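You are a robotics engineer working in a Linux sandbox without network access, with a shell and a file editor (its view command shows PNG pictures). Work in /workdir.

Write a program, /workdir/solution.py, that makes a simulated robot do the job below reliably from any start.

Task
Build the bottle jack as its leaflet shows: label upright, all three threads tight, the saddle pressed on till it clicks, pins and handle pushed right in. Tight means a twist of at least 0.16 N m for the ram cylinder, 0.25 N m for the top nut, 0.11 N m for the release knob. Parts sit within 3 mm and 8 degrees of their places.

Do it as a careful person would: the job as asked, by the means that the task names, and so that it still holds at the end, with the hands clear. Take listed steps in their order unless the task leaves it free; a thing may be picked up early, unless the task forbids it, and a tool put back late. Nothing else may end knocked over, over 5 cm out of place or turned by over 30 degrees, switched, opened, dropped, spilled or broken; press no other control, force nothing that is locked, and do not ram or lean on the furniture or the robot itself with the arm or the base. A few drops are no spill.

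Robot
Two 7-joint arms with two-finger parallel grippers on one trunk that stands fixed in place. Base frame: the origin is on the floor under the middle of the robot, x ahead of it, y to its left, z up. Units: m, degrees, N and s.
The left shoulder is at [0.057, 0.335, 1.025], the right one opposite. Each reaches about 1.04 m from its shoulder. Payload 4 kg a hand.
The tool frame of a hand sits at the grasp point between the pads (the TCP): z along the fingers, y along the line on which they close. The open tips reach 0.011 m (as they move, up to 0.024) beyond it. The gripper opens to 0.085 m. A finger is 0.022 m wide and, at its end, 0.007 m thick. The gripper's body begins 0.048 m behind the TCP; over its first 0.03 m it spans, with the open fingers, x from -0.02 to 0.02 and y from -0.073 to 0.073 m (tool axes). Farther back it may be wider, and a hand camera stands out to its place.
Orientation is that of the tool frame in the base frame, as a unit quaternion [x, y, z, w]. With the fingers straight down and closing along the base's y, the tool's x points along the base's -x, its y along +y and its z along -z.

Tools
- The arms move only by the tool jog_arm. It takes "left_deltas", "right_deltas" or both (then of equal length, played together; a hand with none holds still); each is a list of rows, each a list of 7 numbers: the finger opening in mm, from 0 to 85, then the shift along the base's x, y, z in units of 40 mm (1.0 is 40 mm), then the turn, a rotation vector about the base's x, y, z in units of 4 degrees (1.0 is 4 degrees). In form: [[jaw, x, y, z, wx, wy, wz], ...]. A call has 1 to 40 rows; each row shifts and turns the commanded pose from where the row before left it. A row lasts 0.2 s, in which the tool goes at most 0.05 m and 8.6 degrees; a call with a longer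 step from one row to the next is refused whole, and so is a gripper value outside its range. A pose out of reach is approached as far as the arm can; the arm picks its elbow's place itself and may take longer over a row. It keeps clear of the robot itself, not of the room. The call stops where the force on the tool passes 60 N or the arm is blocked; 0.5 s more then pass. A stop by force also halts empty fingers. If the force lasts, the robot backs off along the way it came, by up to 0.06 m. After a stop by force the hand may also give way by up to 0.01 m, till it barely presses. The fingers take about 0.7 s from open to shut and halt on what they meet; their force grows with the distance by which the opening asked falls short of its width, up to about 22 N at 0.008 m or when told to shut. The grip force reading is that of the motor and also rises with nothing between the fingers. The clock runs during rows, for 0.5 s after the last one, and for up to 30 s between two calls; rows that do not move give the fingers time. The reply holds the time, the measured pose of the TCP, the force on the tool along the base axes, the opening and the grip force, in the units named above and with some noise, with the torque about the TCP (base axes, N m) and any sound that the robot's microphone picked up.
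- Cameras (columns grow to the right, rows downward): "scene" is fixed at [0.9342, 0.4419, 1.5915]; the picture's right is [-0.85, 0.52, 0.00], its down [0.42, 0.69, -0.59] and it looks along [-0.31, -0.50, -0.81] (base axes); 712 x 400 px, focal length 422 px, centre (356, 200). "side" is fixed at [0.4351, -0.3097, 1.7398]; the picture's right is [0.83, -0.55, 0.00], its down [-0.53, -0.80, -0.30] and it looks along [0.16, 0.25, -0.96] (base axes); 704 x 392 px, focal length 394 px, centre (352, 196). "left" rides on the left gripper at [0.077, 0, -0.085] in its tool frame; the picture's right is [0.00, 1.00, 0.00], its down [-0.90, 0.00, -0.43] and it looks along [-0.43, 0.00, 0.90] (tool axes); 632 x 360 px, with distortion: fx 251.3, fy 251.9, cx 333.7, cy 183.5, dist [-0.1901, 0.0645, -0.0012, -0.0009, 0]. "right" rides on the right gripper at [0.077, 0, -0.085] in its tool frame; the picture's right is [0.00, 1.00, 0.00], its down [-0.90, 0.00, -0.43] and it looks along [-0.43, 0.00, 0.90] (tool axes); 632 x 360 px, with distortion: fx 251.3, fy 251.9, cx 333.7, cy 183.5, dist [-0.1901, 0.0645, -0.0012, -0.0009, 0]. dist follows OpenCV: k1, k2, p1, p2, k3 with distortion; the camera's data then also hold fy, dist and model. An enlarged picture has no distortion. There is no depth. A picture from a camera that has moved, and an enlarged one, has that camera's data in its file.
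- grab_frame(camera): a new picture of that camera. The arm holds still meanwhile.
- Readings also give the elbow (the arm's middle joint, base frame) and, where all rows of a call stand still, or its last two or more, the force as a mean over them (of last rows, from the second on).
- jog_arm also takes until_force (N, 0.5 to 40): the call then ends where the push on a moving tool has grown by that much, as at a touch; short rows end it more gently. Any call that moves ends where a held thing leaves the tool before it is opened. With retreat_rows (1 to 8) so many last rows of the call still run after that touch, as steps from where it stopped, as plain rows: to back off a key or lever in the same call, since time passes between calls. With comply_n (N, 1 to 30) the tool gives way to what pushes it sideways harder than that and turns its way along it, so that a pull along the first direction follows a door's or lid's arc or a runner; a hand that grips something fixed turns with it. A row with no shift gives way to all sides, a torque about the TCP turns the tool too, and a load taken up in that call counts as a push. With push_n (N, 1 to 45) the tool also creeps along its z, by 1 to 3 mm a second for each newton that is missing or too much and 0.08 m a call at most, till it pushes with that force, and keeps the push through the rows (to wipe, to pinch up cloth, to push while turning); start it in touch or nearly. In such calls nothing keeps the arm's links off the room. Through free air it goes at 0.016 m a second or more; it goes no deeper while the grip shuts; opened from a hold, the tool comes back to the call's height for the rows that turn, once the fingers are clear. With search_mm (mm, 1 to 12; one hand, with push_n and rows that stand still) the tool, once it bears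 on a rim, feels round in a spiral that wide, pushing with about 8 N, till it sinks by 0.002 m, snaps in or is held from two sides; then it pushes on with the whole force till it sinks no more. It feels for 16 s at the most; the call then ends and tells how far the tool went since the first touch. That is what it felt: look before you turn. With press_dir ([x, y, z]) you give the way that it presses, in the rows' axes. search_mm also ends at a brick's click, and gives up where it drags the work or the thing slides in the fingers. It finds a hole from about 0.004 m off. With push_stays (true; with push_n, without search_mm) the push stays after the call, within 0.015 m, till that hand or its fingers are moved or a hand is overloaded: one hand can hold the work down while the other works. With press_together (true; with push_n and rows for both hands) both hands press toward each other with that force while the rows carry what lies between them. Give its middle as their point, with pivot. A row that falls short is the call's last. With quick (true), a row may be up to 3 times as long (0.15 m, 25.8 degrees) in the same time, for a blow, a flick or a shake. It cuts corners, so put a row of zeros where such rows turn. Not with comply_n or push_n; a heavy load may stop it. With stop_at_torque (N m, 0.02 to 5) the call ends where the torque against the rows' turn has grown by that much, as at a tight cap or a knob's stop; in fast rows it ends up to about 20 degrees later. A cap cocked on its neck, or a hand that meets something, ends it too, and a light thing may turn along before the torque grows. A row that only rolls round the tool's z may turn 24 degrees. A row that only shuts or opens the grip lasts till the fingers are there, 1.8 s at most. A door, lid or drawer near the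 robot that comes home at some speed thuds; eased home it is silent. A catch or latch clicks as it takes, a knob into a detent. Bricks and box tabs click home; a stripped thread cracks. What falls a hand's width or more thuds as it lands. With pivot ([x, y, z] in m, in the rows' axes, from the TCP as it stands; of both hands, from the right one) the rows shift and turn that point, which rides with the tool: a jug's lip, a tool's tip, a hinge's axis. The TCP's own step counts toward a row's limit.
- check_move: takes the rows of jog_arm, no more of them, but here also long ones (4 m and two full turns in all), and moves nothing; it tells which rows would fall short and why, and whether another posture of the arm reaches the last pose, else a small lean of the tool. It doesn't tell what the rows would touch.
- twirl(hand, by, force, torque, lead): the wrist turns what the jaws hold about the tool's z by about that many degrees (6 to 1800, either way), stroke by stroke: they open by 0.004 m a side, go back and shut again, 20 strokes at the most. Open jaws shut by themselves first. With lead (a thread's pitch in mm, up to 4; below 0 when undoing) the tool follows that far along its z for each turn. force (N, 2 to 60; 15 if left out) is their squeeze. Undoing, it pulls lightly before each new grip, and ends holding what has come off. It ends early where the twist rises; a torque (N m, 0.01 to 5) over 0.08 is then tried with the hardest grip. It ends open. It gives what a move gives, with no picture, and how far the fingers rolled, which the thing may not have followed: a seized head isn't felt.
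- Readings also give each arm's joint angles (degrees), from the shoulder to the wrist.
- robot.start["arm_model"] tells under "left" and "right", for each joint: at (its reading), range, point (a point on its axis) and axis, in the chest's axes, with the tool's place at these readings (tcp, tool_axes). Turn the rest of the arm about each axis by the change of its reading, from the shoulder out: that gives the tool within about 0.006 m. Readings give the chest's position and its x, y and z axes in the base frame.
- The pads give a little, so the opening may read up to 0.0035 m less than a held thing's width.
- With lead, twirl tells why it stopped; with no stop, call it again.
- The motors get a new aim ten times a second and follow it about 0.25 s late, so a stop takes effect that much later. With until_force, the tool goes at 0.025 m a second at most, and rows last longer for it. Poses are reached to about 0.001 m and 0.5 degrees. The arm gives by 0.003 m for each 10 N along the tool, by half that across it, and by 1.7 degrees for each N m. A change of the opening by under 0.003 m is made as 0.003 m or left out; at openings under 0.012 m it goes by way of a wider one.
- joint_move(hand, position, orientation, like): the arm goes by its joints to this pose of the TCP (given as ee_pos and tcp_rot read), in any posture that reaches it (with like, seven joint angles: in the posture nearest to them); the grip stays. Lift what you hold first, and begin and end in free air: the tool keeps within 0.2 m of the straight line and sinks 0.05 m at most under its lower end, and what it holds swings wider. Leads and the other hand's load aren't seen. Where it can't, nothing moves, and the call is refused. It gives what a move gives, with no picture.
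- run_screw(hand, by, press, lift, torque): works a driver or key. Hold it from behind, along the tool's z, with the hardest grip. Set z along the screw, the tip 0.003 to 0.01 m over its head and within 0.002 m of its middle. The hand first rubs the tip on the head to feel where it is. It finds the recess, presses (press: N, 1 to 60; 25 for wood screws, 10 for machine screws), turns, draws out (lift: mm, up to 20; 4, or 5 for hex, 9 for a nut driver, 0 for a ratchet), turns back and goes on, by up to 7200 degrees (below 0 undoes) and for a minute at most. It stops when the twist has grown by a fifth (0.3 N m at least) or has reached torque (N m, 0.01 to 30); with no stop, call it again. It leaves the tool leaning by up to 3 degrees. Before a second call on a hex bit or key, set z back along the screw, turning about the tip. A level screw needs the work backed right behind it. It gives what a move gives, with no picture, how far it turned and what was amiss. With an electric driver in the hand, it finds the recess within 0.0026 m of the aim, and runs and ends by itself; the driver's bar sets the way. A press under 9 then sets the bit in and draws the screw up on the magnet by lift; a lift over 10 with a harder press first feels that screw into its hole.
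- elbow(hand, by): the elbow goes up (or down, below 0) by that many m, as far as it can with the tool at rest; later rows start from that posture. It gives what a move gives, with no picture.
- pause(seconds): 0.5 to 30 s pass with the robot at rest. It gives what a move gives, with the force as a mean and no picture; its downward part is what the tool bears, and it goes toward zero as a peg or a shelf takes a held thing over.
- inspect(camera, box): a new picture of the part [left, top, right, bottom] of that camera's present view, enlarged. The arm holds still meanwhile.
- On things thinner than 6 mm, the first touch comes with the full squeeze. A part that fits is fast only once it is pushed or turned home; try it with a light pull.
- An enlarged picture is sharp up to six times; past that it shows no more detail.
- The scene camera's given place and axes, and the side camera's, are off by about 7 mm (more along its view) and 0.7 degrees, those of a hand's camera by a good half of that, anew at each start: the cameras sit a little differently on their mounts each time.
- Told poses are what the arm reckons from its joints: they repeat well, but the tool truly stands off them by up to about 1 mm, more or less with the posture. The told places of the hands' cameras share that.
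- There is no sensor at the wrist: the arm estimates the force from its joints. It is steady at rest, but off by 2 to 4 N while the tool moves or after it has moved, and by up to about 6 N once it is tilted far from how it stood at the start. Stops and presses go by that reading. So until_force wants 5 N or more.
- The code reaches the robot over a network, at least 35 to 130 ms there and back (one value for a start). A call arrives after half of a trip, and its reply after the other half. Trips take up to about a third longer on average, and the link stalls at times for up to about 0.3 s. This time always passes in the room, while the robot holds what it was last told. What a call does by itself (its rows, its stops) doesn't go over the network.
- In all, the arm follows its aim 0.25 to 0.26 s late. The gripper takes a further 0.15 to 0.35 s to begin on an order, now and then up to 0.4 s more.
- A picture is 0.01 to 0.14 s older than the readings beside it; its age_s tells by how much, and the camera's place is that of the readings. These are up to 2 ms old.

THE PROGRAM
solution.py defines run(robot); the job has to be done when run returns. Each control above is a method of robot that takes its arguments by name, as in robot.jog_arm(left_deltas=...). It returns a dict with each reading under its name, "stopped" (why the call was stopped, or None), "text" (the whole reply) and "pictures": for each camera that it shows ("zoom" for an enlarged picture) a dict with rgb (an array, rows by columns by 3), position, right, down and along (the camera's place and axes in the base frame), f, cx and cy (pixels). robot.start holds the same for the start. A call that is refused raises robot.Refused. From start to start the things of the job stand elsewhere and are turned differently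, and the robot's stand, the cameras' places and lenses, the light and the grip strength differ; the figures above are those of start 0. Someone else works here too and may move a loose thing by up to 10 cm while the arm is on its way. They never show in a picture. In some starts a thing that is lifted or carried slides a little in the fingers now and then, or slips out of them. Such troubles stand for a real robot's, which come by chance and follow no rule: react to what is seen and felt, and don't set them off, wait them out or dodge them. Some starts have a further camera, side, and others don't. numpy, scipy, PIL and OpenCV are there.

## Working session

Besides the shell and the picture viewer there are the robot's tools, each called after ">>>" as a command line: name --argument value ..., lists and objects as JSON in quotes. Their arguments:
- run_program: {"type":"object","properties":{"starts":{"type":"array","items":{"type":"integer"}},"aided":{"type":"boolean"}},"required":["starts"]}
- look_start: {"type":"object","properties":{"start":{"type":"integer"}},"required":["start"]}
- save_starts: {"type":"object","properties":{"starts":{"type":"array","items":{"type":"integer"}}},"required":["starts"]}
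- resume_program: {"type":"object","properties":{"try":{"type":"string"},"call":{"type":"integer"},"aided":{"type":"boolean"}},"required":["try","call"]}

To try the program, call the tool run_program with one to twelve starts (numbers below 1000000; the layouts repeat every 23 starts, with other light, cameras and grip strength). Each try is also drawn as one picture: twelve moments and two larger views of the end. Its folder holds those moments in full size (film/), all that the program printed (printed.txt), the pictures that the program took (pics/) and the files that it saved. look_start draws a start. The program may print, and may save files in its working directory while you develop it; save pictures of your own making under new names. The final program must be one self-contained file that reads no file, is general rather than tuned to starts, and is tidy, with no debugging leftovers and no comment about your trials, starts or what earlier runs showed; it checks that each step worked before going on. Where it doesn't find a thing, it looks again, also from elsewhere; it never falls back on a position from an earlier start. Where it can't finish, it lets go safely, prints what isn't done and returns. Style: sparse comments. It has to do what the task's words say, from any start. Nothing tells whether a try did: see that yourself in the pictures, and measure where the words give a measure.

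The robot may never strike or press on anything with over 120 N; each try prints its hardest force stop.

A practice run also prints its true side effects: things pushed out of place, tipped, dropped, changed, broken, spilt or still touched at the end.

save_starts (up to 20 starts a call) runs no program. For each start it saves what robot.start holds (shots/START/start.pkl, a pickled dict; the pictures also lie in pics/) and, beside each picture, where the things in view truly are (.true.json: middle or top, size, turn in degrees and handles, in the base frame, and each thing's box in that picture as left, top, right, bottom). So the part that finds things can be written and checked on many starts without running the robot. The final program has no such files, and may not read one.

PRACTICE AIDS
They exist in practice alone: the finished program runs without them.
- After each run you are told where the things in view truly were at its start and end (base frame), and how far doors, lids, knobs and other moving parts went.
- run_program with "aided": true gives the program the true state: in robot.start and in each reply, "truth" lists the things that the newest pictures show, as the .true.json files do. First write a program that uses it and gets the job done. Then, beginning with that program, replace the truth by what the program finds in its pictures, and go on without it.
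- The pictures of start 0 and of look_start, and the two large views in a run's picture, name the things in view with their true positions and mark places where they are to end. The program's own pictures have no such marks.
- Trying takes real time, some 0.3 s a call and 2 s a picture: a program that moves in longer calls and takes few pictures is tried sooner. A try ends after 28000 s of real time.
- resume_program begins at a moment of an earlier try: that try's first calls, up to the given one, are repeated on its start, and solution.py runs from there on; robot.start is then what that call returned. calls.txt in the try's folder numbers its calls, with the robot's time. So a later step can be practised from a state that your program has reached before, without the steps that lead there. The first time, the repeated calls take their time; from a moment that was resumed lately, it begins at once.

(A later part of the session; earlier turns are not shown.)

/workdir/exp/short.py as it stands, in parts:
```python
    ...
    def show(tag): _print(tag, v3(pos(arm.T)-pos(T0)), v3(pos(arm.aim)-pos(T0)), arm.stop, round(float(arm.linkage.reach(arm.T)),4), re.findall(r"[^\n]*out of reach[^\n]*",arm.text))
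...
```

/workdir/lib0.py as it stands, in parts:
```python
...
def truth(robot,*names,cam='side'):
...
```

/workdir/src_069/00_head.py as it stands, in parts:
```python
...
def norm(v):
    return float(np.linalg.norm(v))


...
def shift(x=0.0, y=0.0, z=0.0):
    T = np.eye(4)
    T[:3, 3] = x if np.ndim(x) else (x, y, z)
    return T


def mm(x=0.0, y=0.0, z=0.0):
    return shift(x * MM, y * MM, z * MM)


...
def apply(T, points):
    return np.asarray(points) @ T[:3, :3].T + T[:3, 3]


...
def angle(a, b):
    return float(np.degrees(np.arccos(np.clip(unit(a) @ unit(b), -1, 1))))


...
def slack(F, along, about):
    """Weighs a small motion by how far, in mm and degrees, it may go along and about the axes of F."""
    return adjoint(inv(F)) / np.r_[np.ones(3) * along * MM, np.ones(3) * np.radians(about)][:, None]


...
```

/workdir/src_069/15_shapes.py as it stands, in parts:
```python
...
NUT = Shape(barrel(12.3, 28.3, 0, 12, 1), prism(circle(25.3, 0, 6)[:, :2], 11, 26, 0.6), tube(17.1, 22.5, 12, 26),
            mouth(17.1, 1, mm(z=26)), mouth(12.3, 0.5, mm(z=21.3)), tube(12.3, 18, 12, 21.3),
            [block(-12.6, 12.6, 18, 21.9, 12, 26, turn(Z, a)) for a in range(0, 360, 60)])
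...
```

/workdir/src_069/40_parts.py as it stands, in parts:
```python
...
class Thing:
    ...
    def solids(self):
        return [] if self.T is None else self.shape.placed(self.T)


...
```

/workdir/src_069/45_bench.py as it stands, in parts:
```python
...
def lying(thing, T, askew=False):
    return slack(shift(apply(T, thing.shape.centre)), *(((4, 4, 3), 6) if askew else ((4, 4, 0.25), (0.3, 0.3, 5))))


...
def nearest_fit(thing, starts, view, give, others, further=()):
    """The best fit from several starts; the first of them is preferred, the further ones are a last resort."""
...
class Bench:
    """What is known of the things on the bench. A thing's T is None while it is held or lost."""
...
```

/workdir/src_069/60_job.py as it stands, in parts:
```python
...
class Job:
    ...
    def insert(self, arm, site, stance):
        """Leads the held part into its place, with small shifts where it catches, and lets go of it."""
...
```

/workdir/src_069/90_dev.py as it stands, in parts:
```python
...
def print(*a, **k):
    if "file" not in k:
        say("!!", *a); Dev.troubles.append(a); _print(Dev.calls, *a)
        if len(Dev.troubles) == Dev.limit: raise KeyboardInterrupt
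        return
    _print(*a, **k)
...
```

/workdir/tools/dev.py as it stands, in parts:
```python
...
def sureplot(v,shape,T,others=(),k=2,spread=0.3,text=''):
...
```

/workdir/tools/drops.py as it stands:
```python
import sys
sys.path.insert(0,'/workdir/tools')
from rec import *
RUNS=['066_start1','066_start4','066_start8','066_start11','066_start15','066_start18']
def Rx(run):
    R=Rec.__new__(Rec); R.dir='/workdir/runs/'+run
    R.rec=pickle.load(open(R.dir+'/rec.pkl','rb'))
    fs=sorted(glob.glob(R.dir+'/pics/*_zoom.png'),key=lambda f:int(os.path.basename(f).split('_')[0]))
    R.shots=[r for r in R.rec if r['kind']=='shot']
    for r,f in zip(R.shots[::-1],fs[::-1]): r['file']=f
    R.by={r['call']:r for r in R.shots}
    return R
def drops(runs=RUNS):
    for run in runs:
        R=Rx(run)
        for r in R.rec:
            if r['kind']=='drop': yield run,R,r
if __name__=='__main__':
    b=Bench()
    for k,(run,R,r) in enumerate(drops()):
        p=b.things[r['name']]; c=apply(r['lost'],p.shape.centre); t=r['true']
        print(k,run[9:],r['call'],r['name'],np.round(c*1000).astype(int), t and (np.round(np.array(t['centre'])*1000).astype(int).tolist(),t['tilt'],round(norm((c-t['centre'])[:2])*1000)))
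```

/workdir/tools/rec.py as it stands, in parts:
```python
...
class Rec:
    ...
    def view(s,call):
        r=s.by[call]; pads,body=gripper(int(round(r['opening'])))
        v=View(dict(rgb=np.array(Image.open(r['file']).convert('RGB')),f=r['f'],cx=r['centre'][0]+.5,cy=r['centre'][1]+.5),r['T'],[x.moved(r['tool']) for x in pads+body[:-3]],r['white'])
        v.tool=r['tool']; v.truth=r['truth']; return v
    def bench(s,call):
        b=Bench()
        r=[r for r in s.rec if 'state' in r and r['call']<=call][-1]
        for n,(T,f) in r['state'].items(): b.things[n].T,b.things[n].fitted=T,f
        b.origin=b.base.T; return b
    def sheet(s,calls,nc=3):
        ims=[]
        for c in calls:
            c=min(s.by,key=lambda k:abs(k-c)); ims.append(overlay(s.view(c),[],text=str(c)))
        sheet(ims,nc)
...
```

View /tmp/m.png

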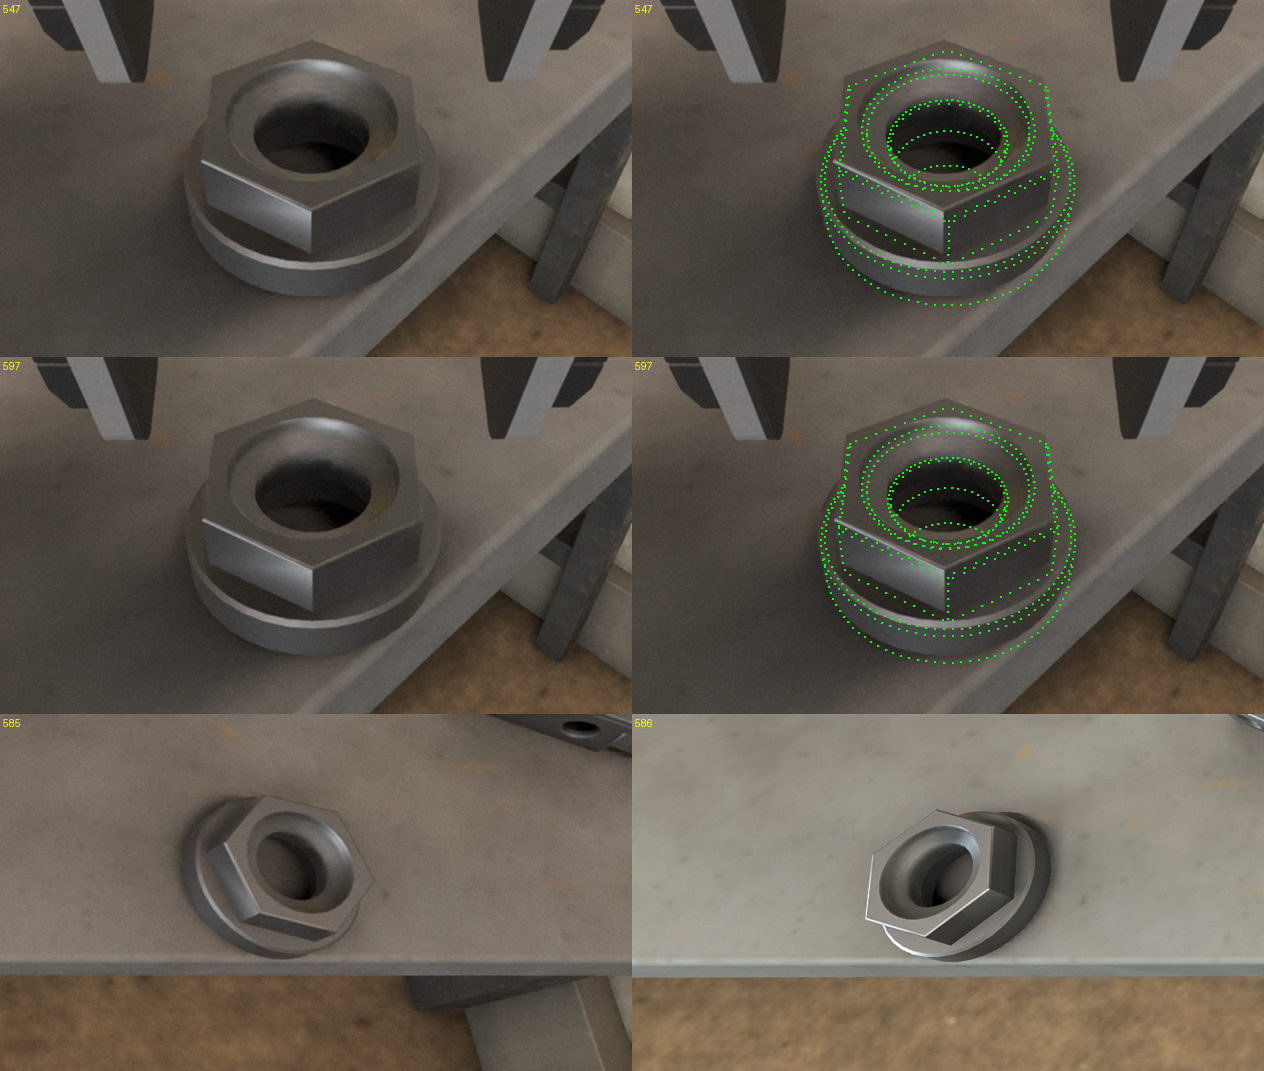

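```bash
cd /workdir; export OMP_NUM_THREADS=1 OPENBLAS_NUM_THREADS=1; cat > /tmp/a.py <<'E'
import sys; sys.path.insert(0,'tools')
from drops import *
R=Rx('069_start56')
ims=[]
for c in (547,597):
    v=R.view(c); b=R.bench(c-1); n=b.things['top nut']
    starts = [mm(x, y) @ n.T for x, y in product((0, -3, 3), repeat=2)]
    f=nearest_fit(n,starts,v,lying(n,n.T),b.solids(n)); print(f.score, show(f.T), show(n.T), n.askew)
    ims.append(sureplot(v,NUT,f.T,k=2))
    for give in (lying(n,n.T,True),):
        f=nearest_fit(n,starts,v,give,b.solids(n)); print(' free',f.score, show(f.T))
    ims.append(sureplot(v,NUT,f.T,k=2))
    print([t for t in v.truth if 'nut' in t['name']] if isinstance(v.truth,list) else v.truth.get('top nut'))
sheet(ims,2)
E
python3 /tmp/a.py; cat src/90_dev.py
```

```text
0.3259824977541842 [479.21  48.84 740.04] rv [ 0.    0.04 14.57] [476.77  50.18 740.  ] rv [ 0.05  0.03 14.77] False
 free 0.508309703198214 [478.15  49.91 741.7 ] rv [-0.09  0.11 14.55]
[{'name': 'top nut', 'centre': [0.478, 0.051, 0.753], 'size': [0.057, 0.057, 0.026], 'yaw': -165.0, 'tilt': 0, 'foot_top_z': [0.74, 0.766]}]
0.3435819690344358 [479.09  48.9  740.05] rv [ 0.01  0.04 14.6 ] [477.05  50.24 740.  ] rv [ 0.04  0.02 14.64] False
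 free 0.5133534757560869 [478.04  49.92 741.64] rv [-0.07  0.16 14.55]
[{'name': 'top nut', 'centre': [0.478, 0.051, 0.753], 'size': [0.057, 0.057, 0.026], 'yaw': -165.0, 'tilt': 0, 'foot_top_z': [0.74, 0.766]}]


# ---------------------------------------------------------------- DEV ONLY
import pickle, time, traceback
exec_truth = None
class Dev:
    truth = {}; calls = 0; clock = 0; rec = []; t0 = time.time(); log = None; troubles = []
def say(*a):
    Dev.log = Dev.log or open("log.txt", "w")
    print(f"{Dev.calls:4d} {Dev.clock:5.0f}", *a, file=Dev.log, flush=True)
class Spy:
    def __init__(s, r): s.r = r; s.start = r.start; s.Refused = r.Refused
    def __getattr__(s, n):
        f = getattr(s.r, n)
        def g(**k):
            out = f(**k); Dev.calls += 1; Dev.clock = out.get("clock", Dev.clock)
            tr = out.get("truth")
            if tr is not None and n == "inspect": Dev.now = tr["things"] if isinstance(tr, dict) else tr
            heard = re.findall(r"heard[^\n]*", out["text"])
            if "out of reach" in out["text"] or "short" in out["text"]: say("  SHORT", n, re.findall(r"[^\n]*(?:out of reach|short)[^\n]{0,200}", out["text"]))
            if n == "twirl": say("  twirl", re.findall(r"rolled: \S+|stopped: [^\n]{0,70}", out["text"]), np.round(out[k["hand"] + "_ee_pos"], 4), out[k["hand"] + "_ft_torque"])
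            elif out["stopped"] or heard: say("  ", n, re.sub(r"the force on the tool changed by as much as was asked", "touch", out["stopped"] or "")[:90], heard, [out.get(h + "_contact_force") for h in ("left", "right") if h + "_deltas" in k])
            return out
        return g
Dev.now = []; Dev.limit = 6
def err(thing, T):
    c = apply(T, thing.shape.centre); ts = [t for t in Dev.now if t["name"] == NAMES.get(thing.name, thing.name)]
    if not ts: return ""
    t = min(ts, key=lambda t: norm(c - t["centre"])); return f"e{np.round((c - t['centre']) * 1000, 1)} y{t['yaw']:.0f} t{t['tilt']}"
def v3(v): return str(np.round(np.array(v) * 1000, 1))
def wrapm(cls, name):
    def deco(g):
        f = getattr(cls, name); setattr(cls, name, lambda *a, **k: g(f, *a, **k))
    return deco
_fit = fit; Dev.fits = []
def fit(shape, T, views, give, others=(), spreads=COARSE):
    f = _fit(shape, T, views, give, others, spreads); Dev.fits.append(f); return f
def scores():
    s = [round(float(f.score), 2) for f in Dev.fits]; Dev.fits = []; return f"s{s[0]}/{max(s)}x{len(s)}" if s else ""
def keep(kind, **k): Dev.rec.append(dict(kind=kind, call=Dev.calls, truth=Dev.now, **k))
def state(b): return {n: (t.T, t.fitted) for n, t in b.things.items()}
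@wrapm(Arm, "enlarge")
def _(f, arm, *a):
    v = f(arm, *a); Dev.rec.append(dict(kind="shot", call=Dev.calls, truth=Dev.now, f=v.f, centre=v.centre, T=v.T, tool=arm.T, opening=arm.opening, white=v.white, arm=arm.name)); return v
@wrapm(Arm, "overlook")
def _(f, arm, *a):
    v = f(arm, *a); keep("mosaic", png=cv2.imencode(".png", v.rgb)[1], blank=np.packbits(v.blank), f=v.f, centre=v.centre, T=v.T, tool=arm.T, white=v.white); return v
@wrapm(Arm, "calibrate")
def _(f, arm):
    ok = f(arm); d = inv(MOUNT) @ arm.mount; say("calibrate", arm.name, ok, v3(pos(d)), np.degrees(rotvec(d)).round(2)); return ok
@wrapm(Bench, "appraise")
def _(f, b, thing, T, views, spreads, *a, **k):
    r = f(b, thing, T, views, spreads, *a, **k); Dev.app.append((len(spreads), float(r.score))); return r
Dev.app = []
@wrapm(Bench, "identify")
def _(f, b, thing, cands, *a):
    Dev.app = []; ok = f(b, thing, cands, *a); Dev.fits = []
    say(" identify", thing.name, round(ok, 2), "askew" * (len(a) > 4), "rough", sorted([round(s, 2) for n, s in Dev.app if n == 3], reverse=True)[:4], "zoom", [round(s, 2) for n, s in Dev.app if n == 4], (v3(thing.centre) + f" yaw {yaw_of(thing.T):.0f} t{angle(thing.T[:3, 2], Z):.0f} " + err(thing, thing.T)) if ok else ""); return ok
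@wrapm(Bench, "survey")
def _(f, b, arms, due):
    t = time.time(); keep("survey", state=state(b), due=due.name); f(b, arms, due); say(f"survey {time.time() - t:.0f}s missing", [t.name for t in b.things.values() if t.T is None])
@wrapm(Bench, "spot")
def _(f, b, arm, thing):
    T = thing.T; Dev.fits = []; keep("spot", state=state(b), name=thing.name)
    try: f(b, arm, thing)
    finally: say(" spot", thing.name, scores(), "" if thing.T is None else "moved " + v3(thing.centre - apply(T, thing.shape.centre)) + " " + err(thing, thing.T))
@wrapm(Bench, "spot_base")
def _(f, b, arm, *a):
    T = b.base.T; Dev.fits = []; keep("base", state=state(b))
    try: f(b, arm, *a)
    finally: say("  base", scores(), "moved", v3(pos(b.base.T) - pos(T)), f"yaw {yaw_of(b.base.T):.1f}", err(b.base, b.base.T))
@wrapm(Bench, "spot_load")
def _(f, b, arm, view):
    H = arm.held; Dev.fits = []; keep("load", state=state(b), name=arm.load.name, held=H); ok = f(b, arm, view); p = arm.load
    say("  load", p.name, ok, scores(), "slid", v3(apply(arm.held - H, p.shape.centre)), np.degrees(rotvec(arm.held @ inv(H))).round(1), err(p, arm.T @ arm.held)); return ok
@wrapm(Bench, "spot_place")
def _(f, b, arm):
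    P = f(b, arm)
    if P is not None: d = inv(b.base.T @ arm.load.goal) @ P; say("  place", scores(), v3(pos(P) - pos(b.base.T @ arm.load.goal)), np.degrees(rotvec(d)).round(1))
    return P
@wrapm(Bench, "height")
def _(f, b, part, arm, around):
    Dev.fits = []; keep("height", state=state(b), name=part.name, around=around); h = f(b, part, arm, around); say(" height", part.name, h and round(h, 1), scores(), err(part, part.T)); return h
@wrapm(Job, "plan")
def _(f, job, part):
    t = time.time(); m = f(job, part); tl = lambda T: round(angle(T[:3, 2], -Z))
    say(f"PLAN {part.name} {'to goal' if m.end.target is not None else 'to stop ' + v3(pos(m.end.T))} {m.pick.arm.name} tilt {tl(m.pick.tool)}/{tl(m.place.tool)} w{m.pick.hold.width} cost {m.total:.1f} {time.time() - t:.0f}s"); return m
@wrapm(Job, "squeeze")
def _(f, job, arm, part, hold):
    Dev.grips = []
    try: f(job, arm, part, hold)
    finally: say("  squeeze", Dev.grips, "F", arm.force, "off", v3(pos(inv(arm.T) @ arm.aim)))
Dev.grips = []
@wrapm(Arm, "grip")
def _(f, arm, o):
    f(arm, o); Dev.grips.append((round(float(o), 1), round(arm.opening, 1), arm.squeeze))
RESUME = None
ARM = ("mount", "white", "jaw", "held", "hold", "engaged")
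def dump(job, part):
    b = job.bench; s = Dev.start
    d = dict(start={k: s[k] for k in ("arm_model", "chest position", "chest axes")}, lens={a.name: {**a.lens, "rgb": a.lens["rgb"].shape} for a in job.arms},
             arms=[{k: getattr(a, k) for k in ("mount", "white", "jaw", "aim")} for a in job.arms], origin=b.origin, surveys=job.surveys, part=part.name, call=Dev.calls,
             things={n: {k: v for k, v in vars(t).items() if k in ("T", "fitted", "misses", "either_end", "offered", "doubted", "askew", "last")} for n, t in b.things.items()})
    pickle.dump(d, open(f"state_{Dev.calls}.pkl", "wb"))
@wrapm(Job, "install")
def _(f, job, part):
    if Dev.skip and Dev.skip != part.name: return
    Dev.skip = None; say("INSTALL", part.name); f(job, part); Dev.done.append(part.name)
@wrapm(Job, "plan")
def _(f, job, part):
    dump(job, part); return f(job, part)
@wrapm(Job, "finish")
def _(f, job, part):
    dump(job, part); say(" finish"); return f(job, part)
@wrapm(Job, "survey")
def _(f, job, part):
    dump(job, part); return f(job, part)
Dev.skip = None; Dev.done = []
def make(robot):
    spy = Spy(robot)
    if not RESUME: Dev.start = spy.start; return Job(spy)
    import base64; d = pickle.loads(base64.b64decode(RESUME)); Dev.skip, Dev.calls = d["part"], d["call"]
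    Dev.start = spy.start = {**robot.start, **d["start"], "pictures": {n: {**l, "rgb": np.zeros(l["rgb"], np.uint8)} for n, l in d["lens"].items()}}
    job = Job(spy); job.prepare = lambda: None; job.surveys, job.bench.origin = d["surveys"], d["origin"]
    for a, v in zip(job.arms, d["arms"]): vars(a).update(v)
    for n, v in d["things"].items(): vars(job.bench.things[n]).update(v)
    return job
EXPERIMENT = None
@wrapm(Job, "let_go")
def _(f, job, arm):
    p = arm.load; L = inv(job.bench.base.T @ p.goal) @ arm.T @ arm.held; say("  let go at", v3(pos(L)), "F", arm.force); f(job, arm)
@wrapm(Arm, "glide")
def _(f, arm, legs, *a):
    ok = f(arm, legs, *a)
    if len(legs) == 5 and not ok and arm.load: say("   stuck at", v3(pos(inv(Dev.job.bench.base.T @ arm.load.goal) @ arm.T @ arm.held)), "entry", arm.load.entry)
    return ok
@wrapm(Job, "__init__")
def _(f, job, robot): Dev.job = job; f(job, robot)
@wrapm(Arm, "bear")
def _(f, arm, way, force, *k):
    a = arm.T; trace = []; mv = arm.move; F0 = arm.force
    def move(*x): r = mv(*x); trace.append(f"{np.round((pos(arm.T) - pos(a)) * 1000, 1).tolist()}{np.round(arm.force - F0).astype(int).tolist()}".replace(", ", " ")); return r
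    arm.move = move
    try: return f(arm, way, force, *k)
    finally: del arm.move; say("  bear", force, np.round(k, 1), len(trace), "click" * arm.clicked, *trace[::-1][:2][::-1]); say("   trace", *trace)
@wrapm(Job, "press")
def _(f, job, part, *a):
    r = f(job, part, *a); say(" press", part.name, a[1], round(r[1], 1)); return r
_label = label_pose
def label_pose(T, views, others):
    r = _label(T, views, others); say("  label", round(yaw_of(r[0])), r[0][2, 2] > 0, r[1]); return r
_print = print
def print(*a, **k):
    if "file" not in k:
        say("!!", *a); Dev.troubles.append(a); _print(Dev.calls, *a)
        if len(Dev.troubles) == Dev.limit: raise KeyboardInterrupt
        return
    _print(*a, **k)
def run(robot):
    np.set_printoptions(suppress=True, linewidth=200)
    try: (EXPERIMENT or Job.run)(make(robot))
    except KeyboardInterrupt: pass
    except Exception: _print(traceback.format_exc()[-250:]); say(traceback.format_exc())
    pickle.dump(Dev.rec, open("rec.pkl", "wb")); _print(f"done {len(Dev.done)} calls {Dev.calls} clock {Dev.clock:.0f} real {time.time() - Dev.t0:.0f}")
```

View /tmp/m.png

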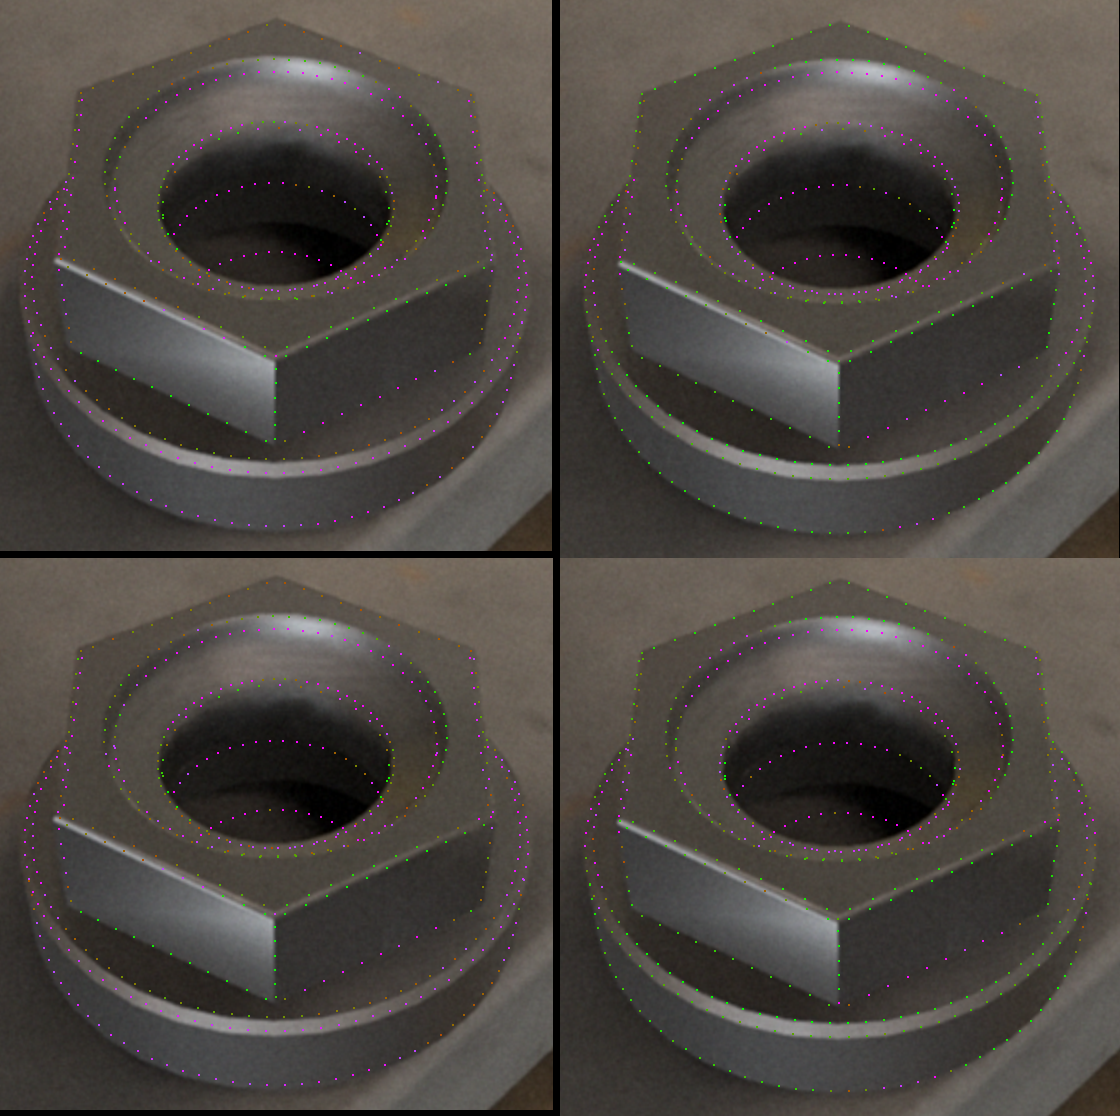

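```bash
cd /workdir; grep -h "calibrate\| spot \|PLAN" runs/069_start56/log.txt | cut -c1-150; echo; for r in runs/069_start*; do echo $r $(grep -h "calibrate" $r/log.txt | cut -c12-100); done; cat src/30_arm.py
```

```text
   7     5 calibrate left True [ 0.8 -0.3 -4.2] [0.05 0.06 0.08]
  14    10 calibrate right True [  3.3   0.6 -10.1] [-0.1   0.27  0.12]
  92   116 PLAN release knob to goal right tilt 30/30 w25 cost 1.7 0s
 100   134  spot release knob s0.07/0.08x10 
 144   176 PLAN release knob to stop [491.6 206.2 752.6] right tilt 30/60 w8 cost 18.9 1s
 155   216  spot release knob s0.6/0.61x10 moved [1.1 2.2 0. ] e[0.6 0.5 0.5] y158 t180
 171   244 PLAN release knob to goal left tilt 45/45 w25 cost 3.3 0s
 185   278  spot release knob s0.63/0.63x10 moved [1.7 0.1 0. ] e[ 1.  -1.   0.6] y-60 t90
 295   568 PLAN O-ring to goal left tilt 42/42 w4 cost 3.1 1s
 305   590  spot O-ring s0.73/0.73x1 moved [0.4 0.3 0. ] e[ 0.2 -1.5  0. ] y-90 t0
 345   653 PLAN ram cylinder to goal left tilt 15/75 w31.8 cost 3.3 0s
 356   675  spot ram cylinder s0.62/0.62x10 moved [3.8 2.6 0. ] e[ 0.5 -0.2  0.8] y48 t90
 384   724 PLAN ram cylinder to goal left tilt 30/60 w31.8 cost 2.6 0s
 391   737  spot ram cylinder s0.46/0.46x10 moved [ 1.1  0.3 -0. ] e[ 0.3 -0.7  0.9] y90 t90
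 429   914 PLAN oil tank to goal left tilt 15/15 w55.6 cost 1.6 0s
 436   928  spot oil tank s0.53/0.53x10 moved [3.2 0.7 0. ] e[ 2.4 -0.8  0. ] y-90 t0
 484  1017 PLAN ram to goal left tilt 15/15 w24 cost 1.0 0s
 490  1027  spot ram s0.48/0.64x11 moved [ 2.6 -0.3  0. ] e[ 1.5 -2.4  0.5] y-90 t0
 515  1072 PLAN ram to goal left tilt 15/15 w24 cost 1.0 0s
 522  1084  spot ram s0.56/0.71x11 moved [1.1 2.5 0. ] e[-0.7  0.4  0.5] y-44 t0
 542  1118 PLAN top nut to goal left tilt 15/15 w44 cost 1.6 0s
 547  1126  spot top nut s0.33/0.33x10 
 586  1154 PLAN top nut to goal left tilt 15/15 w44 cost 1.6 0s
 597  1199  spot top nut s0.34/0.34x10 

runs/069_start46 calibrate left True [ 0.2 -1.5 1.3] [-0.21 0.53 -0.05] calibrate right True [ 3.1 1.2 -0.1] [ 0.11 -0.32 0.08]
runs/069_start47 calibrate left True [ 0.1 4.2 -1. ] [ 0.01 -0.09 0.05] calibrate right True [ 1.3 -3.9 3.8] [-0.16 0.19 -0.15]
runs/069_start48 calibrate left True [ 0.1 4.6 -6.1] [ 0.07 -0.13 -0.13] calibrate right True [2.5 2.3 6.2] [-0.02 0.08 -0.07]
runs/069_start49 calibrate left True [-1.6 0.3 -4.7] [ 0.14 -0.09 0.03] calibrate right True [ 2.5 -0.6 -0. ] [-0.13 0.16 0.2 ]
runs/069_start50 calibrate left True [1.7 1. 3. ] [-0.1 -0.07 0.37] calibrate right True [-1.5 0.1 3.4] [-0.26 -0.19 -0.37]
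runs/069_start51 calibrate left True [ 1.2 5.4 -6. ] [-0.2 -0.1 -0.23] calibrate right True [ 0.3 -2.6 -1.6] [-0.08 0.09 0.26]
runs/069_start52 calibrate left True [-1. 3.7 2.6] [-0.06 -0.26 0.36] calibrate right True [ 0.6 -1. 3. ] [0.03 0.24 0.39]
runs/069_start53 calibrate left True [-2.1 -1. 2.9] [-0.12 -0.07 0.08] calibrate right True [-3. 1.3 0.6] [ 0. -0.09 0.1 ]
runs/069_start54 calibrate left True [1.5 0.9 1.1] [ 0.08 0.02 -0.09] calibrate right True [ 0.3 1.9 -1. ] [-0.03 0.01 0.42]
runs/069_start55 calibrate left True [-2.9 -1.2 6.9] [-0.36 -0.49 -0.24] calibrate right True [-1.9 3.6 0.5] [-0.02 0.16 0.62]
runs/069_start56 calibrate left True [ 0.8 -0.3 -4.2] [0.05 0.06 0.08] calibrate right True [ 3.3 0.6 -10.1] [-0.1 0.27 0.12]
runs/069_start57 calibrate left True [-0.7 0. 1.8] [ 0.02 0.08 -0.02] calibrate right True [1.2 1.8 0.4] [ 0.18 -0.07 0.02]


# ---------------------------------------------------------------- the arms

PARKS = {"left": (0.32, 0.48, 1.14), "right": (0.32, -0.35, 1.14)}


class Trouble(Exception):
    """A step went wrong in a way that calls for a fresh look and another try."""


class Refusal(Trouble):
    """The robot declined a call and did not move."""


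class Stuck(Exception):
    """The job cannot go on."""


def upright(point, heading):
    """The pose with the fingers straight down and the camera looking along heading."""
    return frame(point, np.cross(Z, heading), -Z)


def zyz(R, sign):
    return np.c_[np.arctan2(sign * R[:, 1, 2], sign * R[:, 0, 2]), sign * np.arccos(np.clip(R[:, 2, 2], -1, 1)),
                 np.arctan2(sign * R[:, 2, 1], -sign * R[:, 2, 0])]


class Linkage:
    """The kinematics of one arm, for many postures at once."""
    SWIVELS = np.radians([0, -15, 15, -35, 35, -60, 60])
    NEAREST, FARTHEST = 0.27, 0.729

    def __init__(self, model, chest):
        self.zero, self.range = np.array(model["at"]), np.array(model["range"])
        self.points, self.axes = apply(chest, model["point"]), unit(model["axis"]) @ chest[:3, :3].T
        self.tool = chest @ frame(model["tcp"], *model["tool_axes"][1:])
        (tool,), (points,), (axes,) = self.forward(np.zeros(7))
        self.signs, self.upright = np.sign(axes @ (Y + Z)), tool[:3, :3]
        self.shoulder = np.r_[points[0, :2], points[1, 2]]
        self.upper, self.lower, self.hand = np.diff([*points[1::2, 2], tool[2, 3]])

    def forward(self, q):
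        """The tool's poses, and the points and directions of the joints' axes."""
        angles = np.radians(np.atleast_2d(q) - self.zero)
        T, points, axes = np.tile(EYE, (len(angles), 1, 1)), [], []
        for point, axis, a in zip(self.points, self.axes, angles.T):
            points.append(T[:, :3, :3] @ point + T[:, :3, 3])
            axes.append(T[:, :3, :3] @ axis)
            step = np.tile(EYE, (len(angles), 1, 1))
            step[:, :3, :3] = Rotation.from_rotvec(np.outer(a, axis)).as_matrix()
            step[:, :3, 3] = point - step[:, :3, :3] @ point
            T = T @ step
        return T @ self.tool, np.stack(points, 1), np.stack(axes, 1)

    def wrist(self, T):
        return T[..., :3, 3] - self.hand * T[..., :3, 2] - self.shoulder

    def reach(self, T):
        return np.linalg.norm(self.wrist(T), axis=-1)

    def ideal(self, T, swivel, flip):
        """The closed solution for an arm whose axes meet in the shoulder and in the wrist."""
        n = unit(self.wrist(T))
        d = np.clip(self.reach(T), 0.15, self.upper + self.lower - 1e-4)
        up = unit(Z - n * n[:, 2:])
        out = np.cos(swivel)[:, None] * up + np.sin(swivel)[:, None] * np.cross(n, up)
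        lift = np.arccos((self.upper ** 2 + d ** 2 - self.lower ** 2) / (2 * self.upper * d))[:, None]
        bend = np.arccos((d ** 2 - self.upper ** 2 - self.lower ** 2) / (2 * self.upper * self.lower))
        x, z = np.sin(lift) * n - np.cos(lift) * out, np.cos(lift) * n + np.sin(lift) * out
        upper = np.stack([x, np.cross(z, x), z], 2)
        lower = upper @ Rotation.from_rotvec(np.outer(bend, Y)).as_matrix()
        hand = lower.transpose(0, 2, 1) @ T[:, :3, :3] @ self.upright.T
        lean = np.where((z[:, :2] * n[:, :2]).sum(1) < 0, -1, 1)
        return np.degrees(np.c_[zyz(upper, lean), bend, zyz(hand, flip)]) * self.signs

    def postures(self, poses):
        """The ways to take the tool through these poses with one kind of posture, and the strain of each."""
        swivel, flip = (a.ravel() for a in np.meshgrid(self.SWIVELS, (1, -1)))
        wanted = np.tile(poses, (len(swivel), 1, 1))
        aim = wanted.copy()
        for _ in range(3):
            q = self.ideal(aim, np.repeat(swivel, len(poses)), np.repeat(flip, len(poses)))
            miss = wanted[:, :3, 3] - self.forward(q)[0][:, :3, 3]
            aim[:, :3, 3] += miss
        q = q.reshape(len(swivel), len(poses), 7)
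        room = np.minimum(q - self.range[:, 0], self.range[:, 1] - q).min((1, 2))
        smooth = np.abs(np.diff(q, axis=1)).max((1, 2), initial=0) < 45
        ok = (np.abs(miss).reshape(len(q), -1).max(1) < 3 * MM) & (room > 8) & smooth & (np.abs(q[..., 4]).max(1) < 115)
        straight = np.maximum(20 - np.abs(q[:, :, 3::2]), 0).max((1, 2))
        strain = np.abs(q[..., 2]).max(1) / 60 + np.maximum(25 - room, 0) / 12 + straight / 10
        return q[ok], strain[ok]

    def easiest(self, T):
        postures, strain = self.postures([T])
        return postures[np.argsort(strain)[:2], 0]

    def bones(self, points):
        ends = points[:, [1, 3, 5, 6]]
        return np.concatenate([np.linspace(ends[:, k], ends[:, k + 1], 7, axis=1) for k in range(3)], 1)

    def raised(self, q, by):
        for _ in range(4):
            (tool,), (points,), (axes,) = self.forward(q)
            J = np.r_[np.cross(axes, pos(tool) - points).T, 0.15 * axes.T]
            q = q + np.degrees(J.T @ np.linalg.solve(J @ J.T + 0.004 * np.eye(6), np.r_[by / 4, 0, 0, 0]))
        return np.clip(q, self.range[:, 0] + 5, self.range[:, 1] - 5)


class Arm:
    """One arm with its gripper and camera. The opening is in mm; aim is the pose last commanded."""

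    def __init__(self, robot, name):
        start = robot.start
        self.robot, self.name, self.side = robot, name, 1 if name == "left" else -1
        self.linkage = Linkage(start["arm_model"][name], frame(start["chest position"], *start["chest axes"][1:]))
        self.lens, self.mount = start["pictures"][name], MOUNT
        self.load, self.held, self.hold, self.white = None, EYE, None, None
        self.engaged = self.clicked = False
        self.read(start)
        self.aim, self.jaw = self.T, min(self.opening, 85)
        self.park = upright(PARKS[name], X - 0.6 * self.side * Y)
        self.home, self.partner = self.linkage.easiest(self.park)[0], None

    def read(self, reply):
        self.T = shift(reply[f"{self.name}_ee_pos"])
        self.T[:3, :3] = Rotation.from_quat(reply[f"{self.name}_tcp_rot"]).as_matrix()
        self.q = np.array(reply[f"{self.name}_joint angles"])
        self.opening, self.squeeze = reply[f"{self.name}_opening"] / MM, reply[f"{self.name}_grip_force"]
        self.force = np.array(reply[f"{self.name}_contact_force"])
        self.stop, self.text = reply["stopped"] or "", reply["text"]
        self.clicked |= bool(re.search("heard:.*(snap|click)", self.text))

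    def order(self, control, aim, **arguments):
        try:
            self.read(getattr(self.robot, control)(**arguments))
        except self.robot.Refused as refusal:
            raise Refusal(f"{control} was refused: {refusal}") from None
        self.aim = self.T if self.stop or aim is None else aim
        if self.load and "left the tool" in self.stop:
            self.opening = self.robot.pause(seconds=1)[f"{self.name}_opening"] / MM
        if self.load and self.opening < 2:
            self.lose()

    def lose(self):
        part, self.load = self.load, None
        part.vanish(self.T @ self.held)
        raise Trouble(f"the {part.name} is no longer in the fingers")

    def jog(self, rows, aim, **options):
        rows = [[float(self.jaw), *map(float, row)] for row in rows]
        self.order("jog_arm", aim, **{f"{self.name}_deltas": rows}, **options)
        if "out of reach" in self.text:
            self.stop, self.aim = "fell short", self.T

    def grip(self, opening):
        self.jaw = min(opening, 85)
        self.jog([np.zeros(6)], self.aim)

    def glide(self, legs, touch=10):
        """Goes straight through the poses, each at its own mm a row, and tells whether nothing stopped it."""
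        rows, last = [], self.aim
        for T, step in legs:
            way, swing = pos(T) - pos(last), np.degrees(rotvec(T[:3, :3] @ last[:3, :3].T))
            count = int(np.ceil(max(norm(way) / (step * MM), norm(swing) / 5, 0.1)))
            rows += [(np.r_[way / 0.04, swing / 4] / count, blend(last, T, (k + 1) / count)) for k in range(count)]
            last = T
        for k in range(0, len(rows), 40):
            steps, poses = zip(*rows[k:k + 40])
            self.jog(steps, poses[-1], **({"until_force": touch} if touch else {}))
            if self.stop:
                return False
        return True

    def move(self, T, step=10, touch=None):
        return self.glide([(T, step)], touch)

    def bear(self, way, force, depth=np.inf):
        """Presses that way, harder and harder but not sideways, till it clicks or that force or depth is reached.
        Then it eases off and tells how many mm the tool went."""
        aim, start, rest, lead = self.aim, pos(self.T), self.force, np.zeros(3)
        self.clicked, gone, push = False, np.zeros(3), np.zeros(3)
        for _ in range(24):
            aside = gone + 0.3 * push
            lead += way * np.clip((force - way @ push) / 3, 1.5, 4) - 0.6 * (aside - way * (way @ aside))
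            self.move(shift(lead * MM) @ aim, 1.5)
            gone, push = (pos(self.T) - start) / MM, rest - self.force
            if self.stop or self.clicked or way @ gone > depth or way @ push > force:
                break
        self.move(shift(way * (way @ gone) * MM) @ aim, 4)
        return way @ gone

    def swing(self, q, T=None):
        """Goes to the posture q by the joints, in pieces short enough to keep to that line."""
        for like in np.linspace(self.q, q, int(np.abs(q - self.q).max() / 45) + 2)[1:-1]:
            self.assume(like)
        self.assume(q, T)

    def assume(self, q, T=None, halvings=3):
        T = self.linkage.forward(q)[0][0] if T is None else T
        try:
            self.order("joint_move", T, hand=self.name, position=pos(T).tolist(),
                       orientation=Rotation.from_matrix(T[:3, :3]).as_quat().tolist(), like=q.tolist())
        except Refusal:
            if halvings:
                self.assume((self.q + q) / 2, None, halvings - 1)
                self.assume(q, T, halvings - 1)
            else:
                self.move(T, 10, 15)
        if self.stop:
            raise Trouble(f"the {self.name} arm {self.stop}")

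    def slid_from(self, held):
        """Whether the held part now sits so differently in the fingers that the hand needs another stance."""
        distance, turned = apart(inv(held), inv(self.held))
        return not self.load.soft and (distance > 5 * MM or turned > 4)

    def rolled(self):
        found = re.search(r"rolled\D*?(\d+)", self.text)
        return max(int(found[1]), 30) if found else 100

    def fingers(self):
        pads, body = gripper(int(round(self.opening)))
        return [s.moved(self.T) for s in pads + body[:-3]]

    def bulk(self, q):
        (tool,), (points,), _ = self.linkage.forward(q)
        ends = [points[1], points[3], points[5], apply(tool, Z * 0.02)]
        return [tube(0, radius, -20, norm(b - a) / MM + 20, frame(a, unit(b - a)[[1, 2, 0]] * (1, -1, 2), b - a))
                for a, b, radius in zip(ends, ends[1:], (60, 55, 110))]

    def box(self, points, border):
        """The part of the camera's picture that holds these points of the tool frame, as far as it sees them."""
        c = apply(inv(self.mount), points)
        xy = np.clip(c[:, :2] / np.maximum(c[:, 2:], 0.01), -2, 2)
        r2, (k1, k2) = (xy ** 2).sum(1, keepdims=True), self.lens["dist"][:2]
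        size = np.array(self.lens["rgb"].shape[1::-1])
        uv = np.clip(xy * (1 + k1 * r2 + k2 * r2 ** 2) * self.lens["f"] + (self.lens["cx"], self.lens["cy"]), 0, size)
        half = size / 2 * np.clip(((np.ptp(uv, axis=0) + 2 * border) / size).max(), 1 / 6, 1)
        middle = np.clip((uv.min(0) + uv.max(0)) / 2, half, size - half)
        return [int(round(v)) for v in (*(middle - half), *(middle + half))]

    def enlarge(self, box):
        picture = self.robot.inspect(camera=self.name, box=box)["pictures"]["zoom"]
        self.T = frame(pos(self.T), *(camera_pose(picture) @ inv(MOUNT))[:3, 1:3].T)
        return View(picture, self.T @ self.mount, self.fingers(), self.white)

    def shoot(self, points, border=8):
        return self.enlarge(self.box(apply(inv(self.T), points), border))

    def shoot_load(self, way):
        """A picture of the held part without its background, which shifts as the hand goes that way and back."""
        box, here = self.box(apply(self.held, self.load.shape.hull), 22), self.aim
        self.move(shift(way) @ here, 8)
        other = self.enlarge(box)
        self.move(here, 8)
        view = self.enlarge(box)
        view.keep_shared(other)
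        return view

    def overlook(self, low, high):
        """A picture of the table between low and high, joined from enlarged ones."""
        xs, ys = (np.linspace(a, b, 4) for a, b in zip(low, high))
        patches = [np.array(list(product(xs[i:i + 2], ys[j:j + 2], [TABLE]))) for i, j in product(range(3), repeat=2)]
        view = mosaic([self.shoot(patch) for patch in patches], low, high, TABLE)
        self.white = view.white = view.neutral()
        return view

    def calibrate(self):
        """Finds how the camera truly sits on the hand from the pads in its pictures."""
        to_camera, shots = inv(MOUNT), []
        for opening in (85, 45, 12):
            self.grip(opening)
            edges = pad_faces(self.opening)
            view = self.shoot(apply(self.T, edges.at), 22)
            view.T = EYE
            edges = Edges(apply(to_camera, edges.at), edges.along @ MOUNT[:3, :3], edges.weight)
            shots.append((view, edges, [apply(to_camera, p) for p in pad_patches(self.opening)]))
        ticks = np.arange(-12, 12.1, 0.8) * MM
        shifts = np.stack(np.meshgrid(ticks, ticks, ticks[::2] * 1.4), -1).reshape(-1, 3)
        contrast = sum(sign * np.log(view.colours(shifts[:, None] + patch).mean(2) + 30).mean(1)
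                       for view, _, patches in shots for sign, patch in zip((1, -1), patches))
        found = solve(lambda T, spread: [match(view, T, edges, spread) for view, edges, _ in shots],
                      shift(shifts[contrast.argmax()]), slack(EYE, 4, 0.35), (0.8, 0.5, 0.3, 0.2, 0.15), 0.01)
        self.mount = MOUNT @ inv(found.T)
        return found.score > 0.4
```

```bash
cd /workdir; export OMP_NUM_THREADS=1 OPENBLAS_NUM_THREADS=1; cat > tools/spottest.py <<'E'
import sys; sys.path.insert(0,'/workdir/tools')
from drops import *
for run in sys.argv[1:]:
    R=Rx(os.path.basename(run)); out=[]
    for r in R.rec:
        if r['kind']!='spot' or r['call']+1 not in R.by: continue
        c=r['call']+1; v=R.view(c); b=Bench()
        for n,(T,f) in r['state'].items(): b.things[n].T,b.things[n].fitted=T,f
        n=b.things[r['name']]
        if min(abs(angle(n.T[:3,2],Z)-angle(T[:3,2],Z)) for T,_ in n.rests)>3: continue
        starts = [mm(x, y) @ n.T for x, y in product((0, -3, 3), repeat=2)]
        res=[]
        for zs in (0.25,0.7,1.5):
            f=nearest_fit(n,starts,v,slack(shift(n.centre),(4,4,zs),(0.3,0.3,5)),b.solids(n)); res.append(f)
        ts=[t for t in v.truth if t['name']==n.name or n.name in t['name'] or t['name'] in n.name]
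        cs=[apply(f.T,n.shape.centre) for f in res]
        e=min([(c_-t['centre'])*1000 for t in ts for c_ in cs[:1]],key=norm,default=np.ones(3)*99)
        print(run[-7:],c,R.by[c]['arm'][0],f"{n.name:13s}",'NEG' if norm(e)>8 else 'pos',' '.join(f'{f.score:.2f}' for f in res),'e',e.round(1),'d',((cs[1]-cs[0])*1000).round(1),((cs[2]-cs[0])*1000).round(1),flush=True)
E
(python3 tools/spottest.py runs/069_start4* runs/069_start5[01] > /tmp/s1.txt &  python3 tools/spottest.py runs/069_start5[2-7] > /tmp/s2.txt; wait); cat /tmp/s1.txt /tmp/s2.txt > /tmp/s.txt; wc -l /tmp/s.txt; grep NEG /tmp/s.txt; awk '{for(i=1;i<=NF;i++) if($i=="pos" && $(i+1)<0.5) print}' /tmp/s.txt
```

```text
150 /tmp/s.txt
start46 234 l O-ring        NEG 0.82 0.83 0.85 e [99. 99. 99.] d [-0.1  0.   0.1] [-0.2  0.1  0.3]
start47 185 l O-ring        NEG 0.77 0.77 0.78 e [99. 99. 99.] d [-0. -0.  0.] [-0.  -0.1  0.1]
start47 241 l ram cylinder  NEG 0.22 0.22 0.22 e [-20.1  27.1  -0.2] d [-0.   0.  -0.1] [ 0.  -0.  -0.1]
start48 170 l O-ring        NEG 0.78 0.79 0.81 e [99. 99. 99.] d [-0.  -0.   0.1] [-0.1 -0.2  0.2]
start49 169 l O-ring        NEG 0.78 0.78 0.78 e [99. 99. 99.] d [-0. -0.  0.] [-0. -0.  0.]
start50 166 l O-ring        NEG 0.80 0.81 0.82 e [99. 99. 99.] d [ 0.   0.  -0.1] [ 0.   0.2 -0.2]
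start51 176 l O-ring        NEG 0.82 0.83 0.86 e [99. 99. 99.] d [-0.1  0.   0.1] [-0.2  0.1  0.2]
start52 191 l O-ring        NEG 0.78 0.79 0.80 e [99. 99. 99.] d [ 0. -0.  0.] [ 0.  -0.1  0.1]
start53 189 l O-ring        NEG 0.77 0.77 0.78 e [99. 99. 99.] d [-0. -0.  0.] [-0.  -0.1  0.1]
start53 640 r plunger pin   NEG 0.71 0.71 0.72 e [99. 99. 99.] d [ 0.  -0.  -0.1] [ 0.  -0.  -0.2]
start54 175 l O-ring        NEG 0.84 0.84 0.83 e [99. 99. 99.] d [ 0. -0.  0.] [-0.  -0.1  0.1]
start54 692 r post pin      NEG 0.75 0.75 0.75 e [99. 99. 99.] d [0. 0. 0.] [0. 0. 0.]
start55 181 l O-ring        NEG 0.79 0.79 0.80 e [99. 99. 99.] d [-0. -0.  0.] [-0.  -0.1  0.1]
start56 100 r release knob  NEG 0.07 0.07 0.06 e [ 22.8 -53.7  -0.5] d [-0.2  0.   0.1] [-0.6  0.4  0.5]
start56 305 l O-ring        NEG 0.73 0.74 0.76 e [99. 99. 99.] d [-0.  -0.1  0.1] [-0.1 -0.2  0.3]
start57 158 l O-ring        NEG 0.82 0.82 0.84 e [99. 99. 99.] d [-0.   0.   0.1] [-0.1  0.1  0.2]
start46 408 l top nut       pos 0.47 0.49 0.54 e [ 0.3 -0.6  0. ] d [-0.2 -0.1  0.2] [-0.5 -0.2  0.6]
start49 391 l top nut       pos 0.49 0.50 0.50 e [-0.2  0.8  0. ] d [ 0.  -0.   0.1] [ 0.  -0.1  0.3]
start52 437 l top nut       pos 0.47 0.47 0.48 e [-0.1  0.2  0. ] d [-0.1  0.   0.1] [-0.2  0.1  0.3]
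start54 409 l top nut       pos 0.37 0.37 0.38 e [-0.8  0.6  0. ] d [ 0.  -0.   0.1] [ 0.  -0.1  0.2]
start56 391 l ram cylinder  pos 0.46 0.46 0.46 e [ 0.3 -0.7  0.9] d [-0. -0. -0.] [-0. -0. -0.]
start56 490 l ram           pos 0.48 0.49 0.51 e [ 1.5 -2.4  0.5] d [-0.1  0.1  0.1] [-0.3  0.3  0.5]
start56 547 l top nut       pos 0.33 0.36 0.45 e [ 1.2 -2.2  0. ] d [-0.2  0.2  0.3] [-0.6  0.6  1. ]
start56 597 l top nut       pos 0.34 0.37 0.46 e [ 1.1 -2.1  0. ] d [-0.2  0.2  0.3] [-0.6  0.6  0.9]
```

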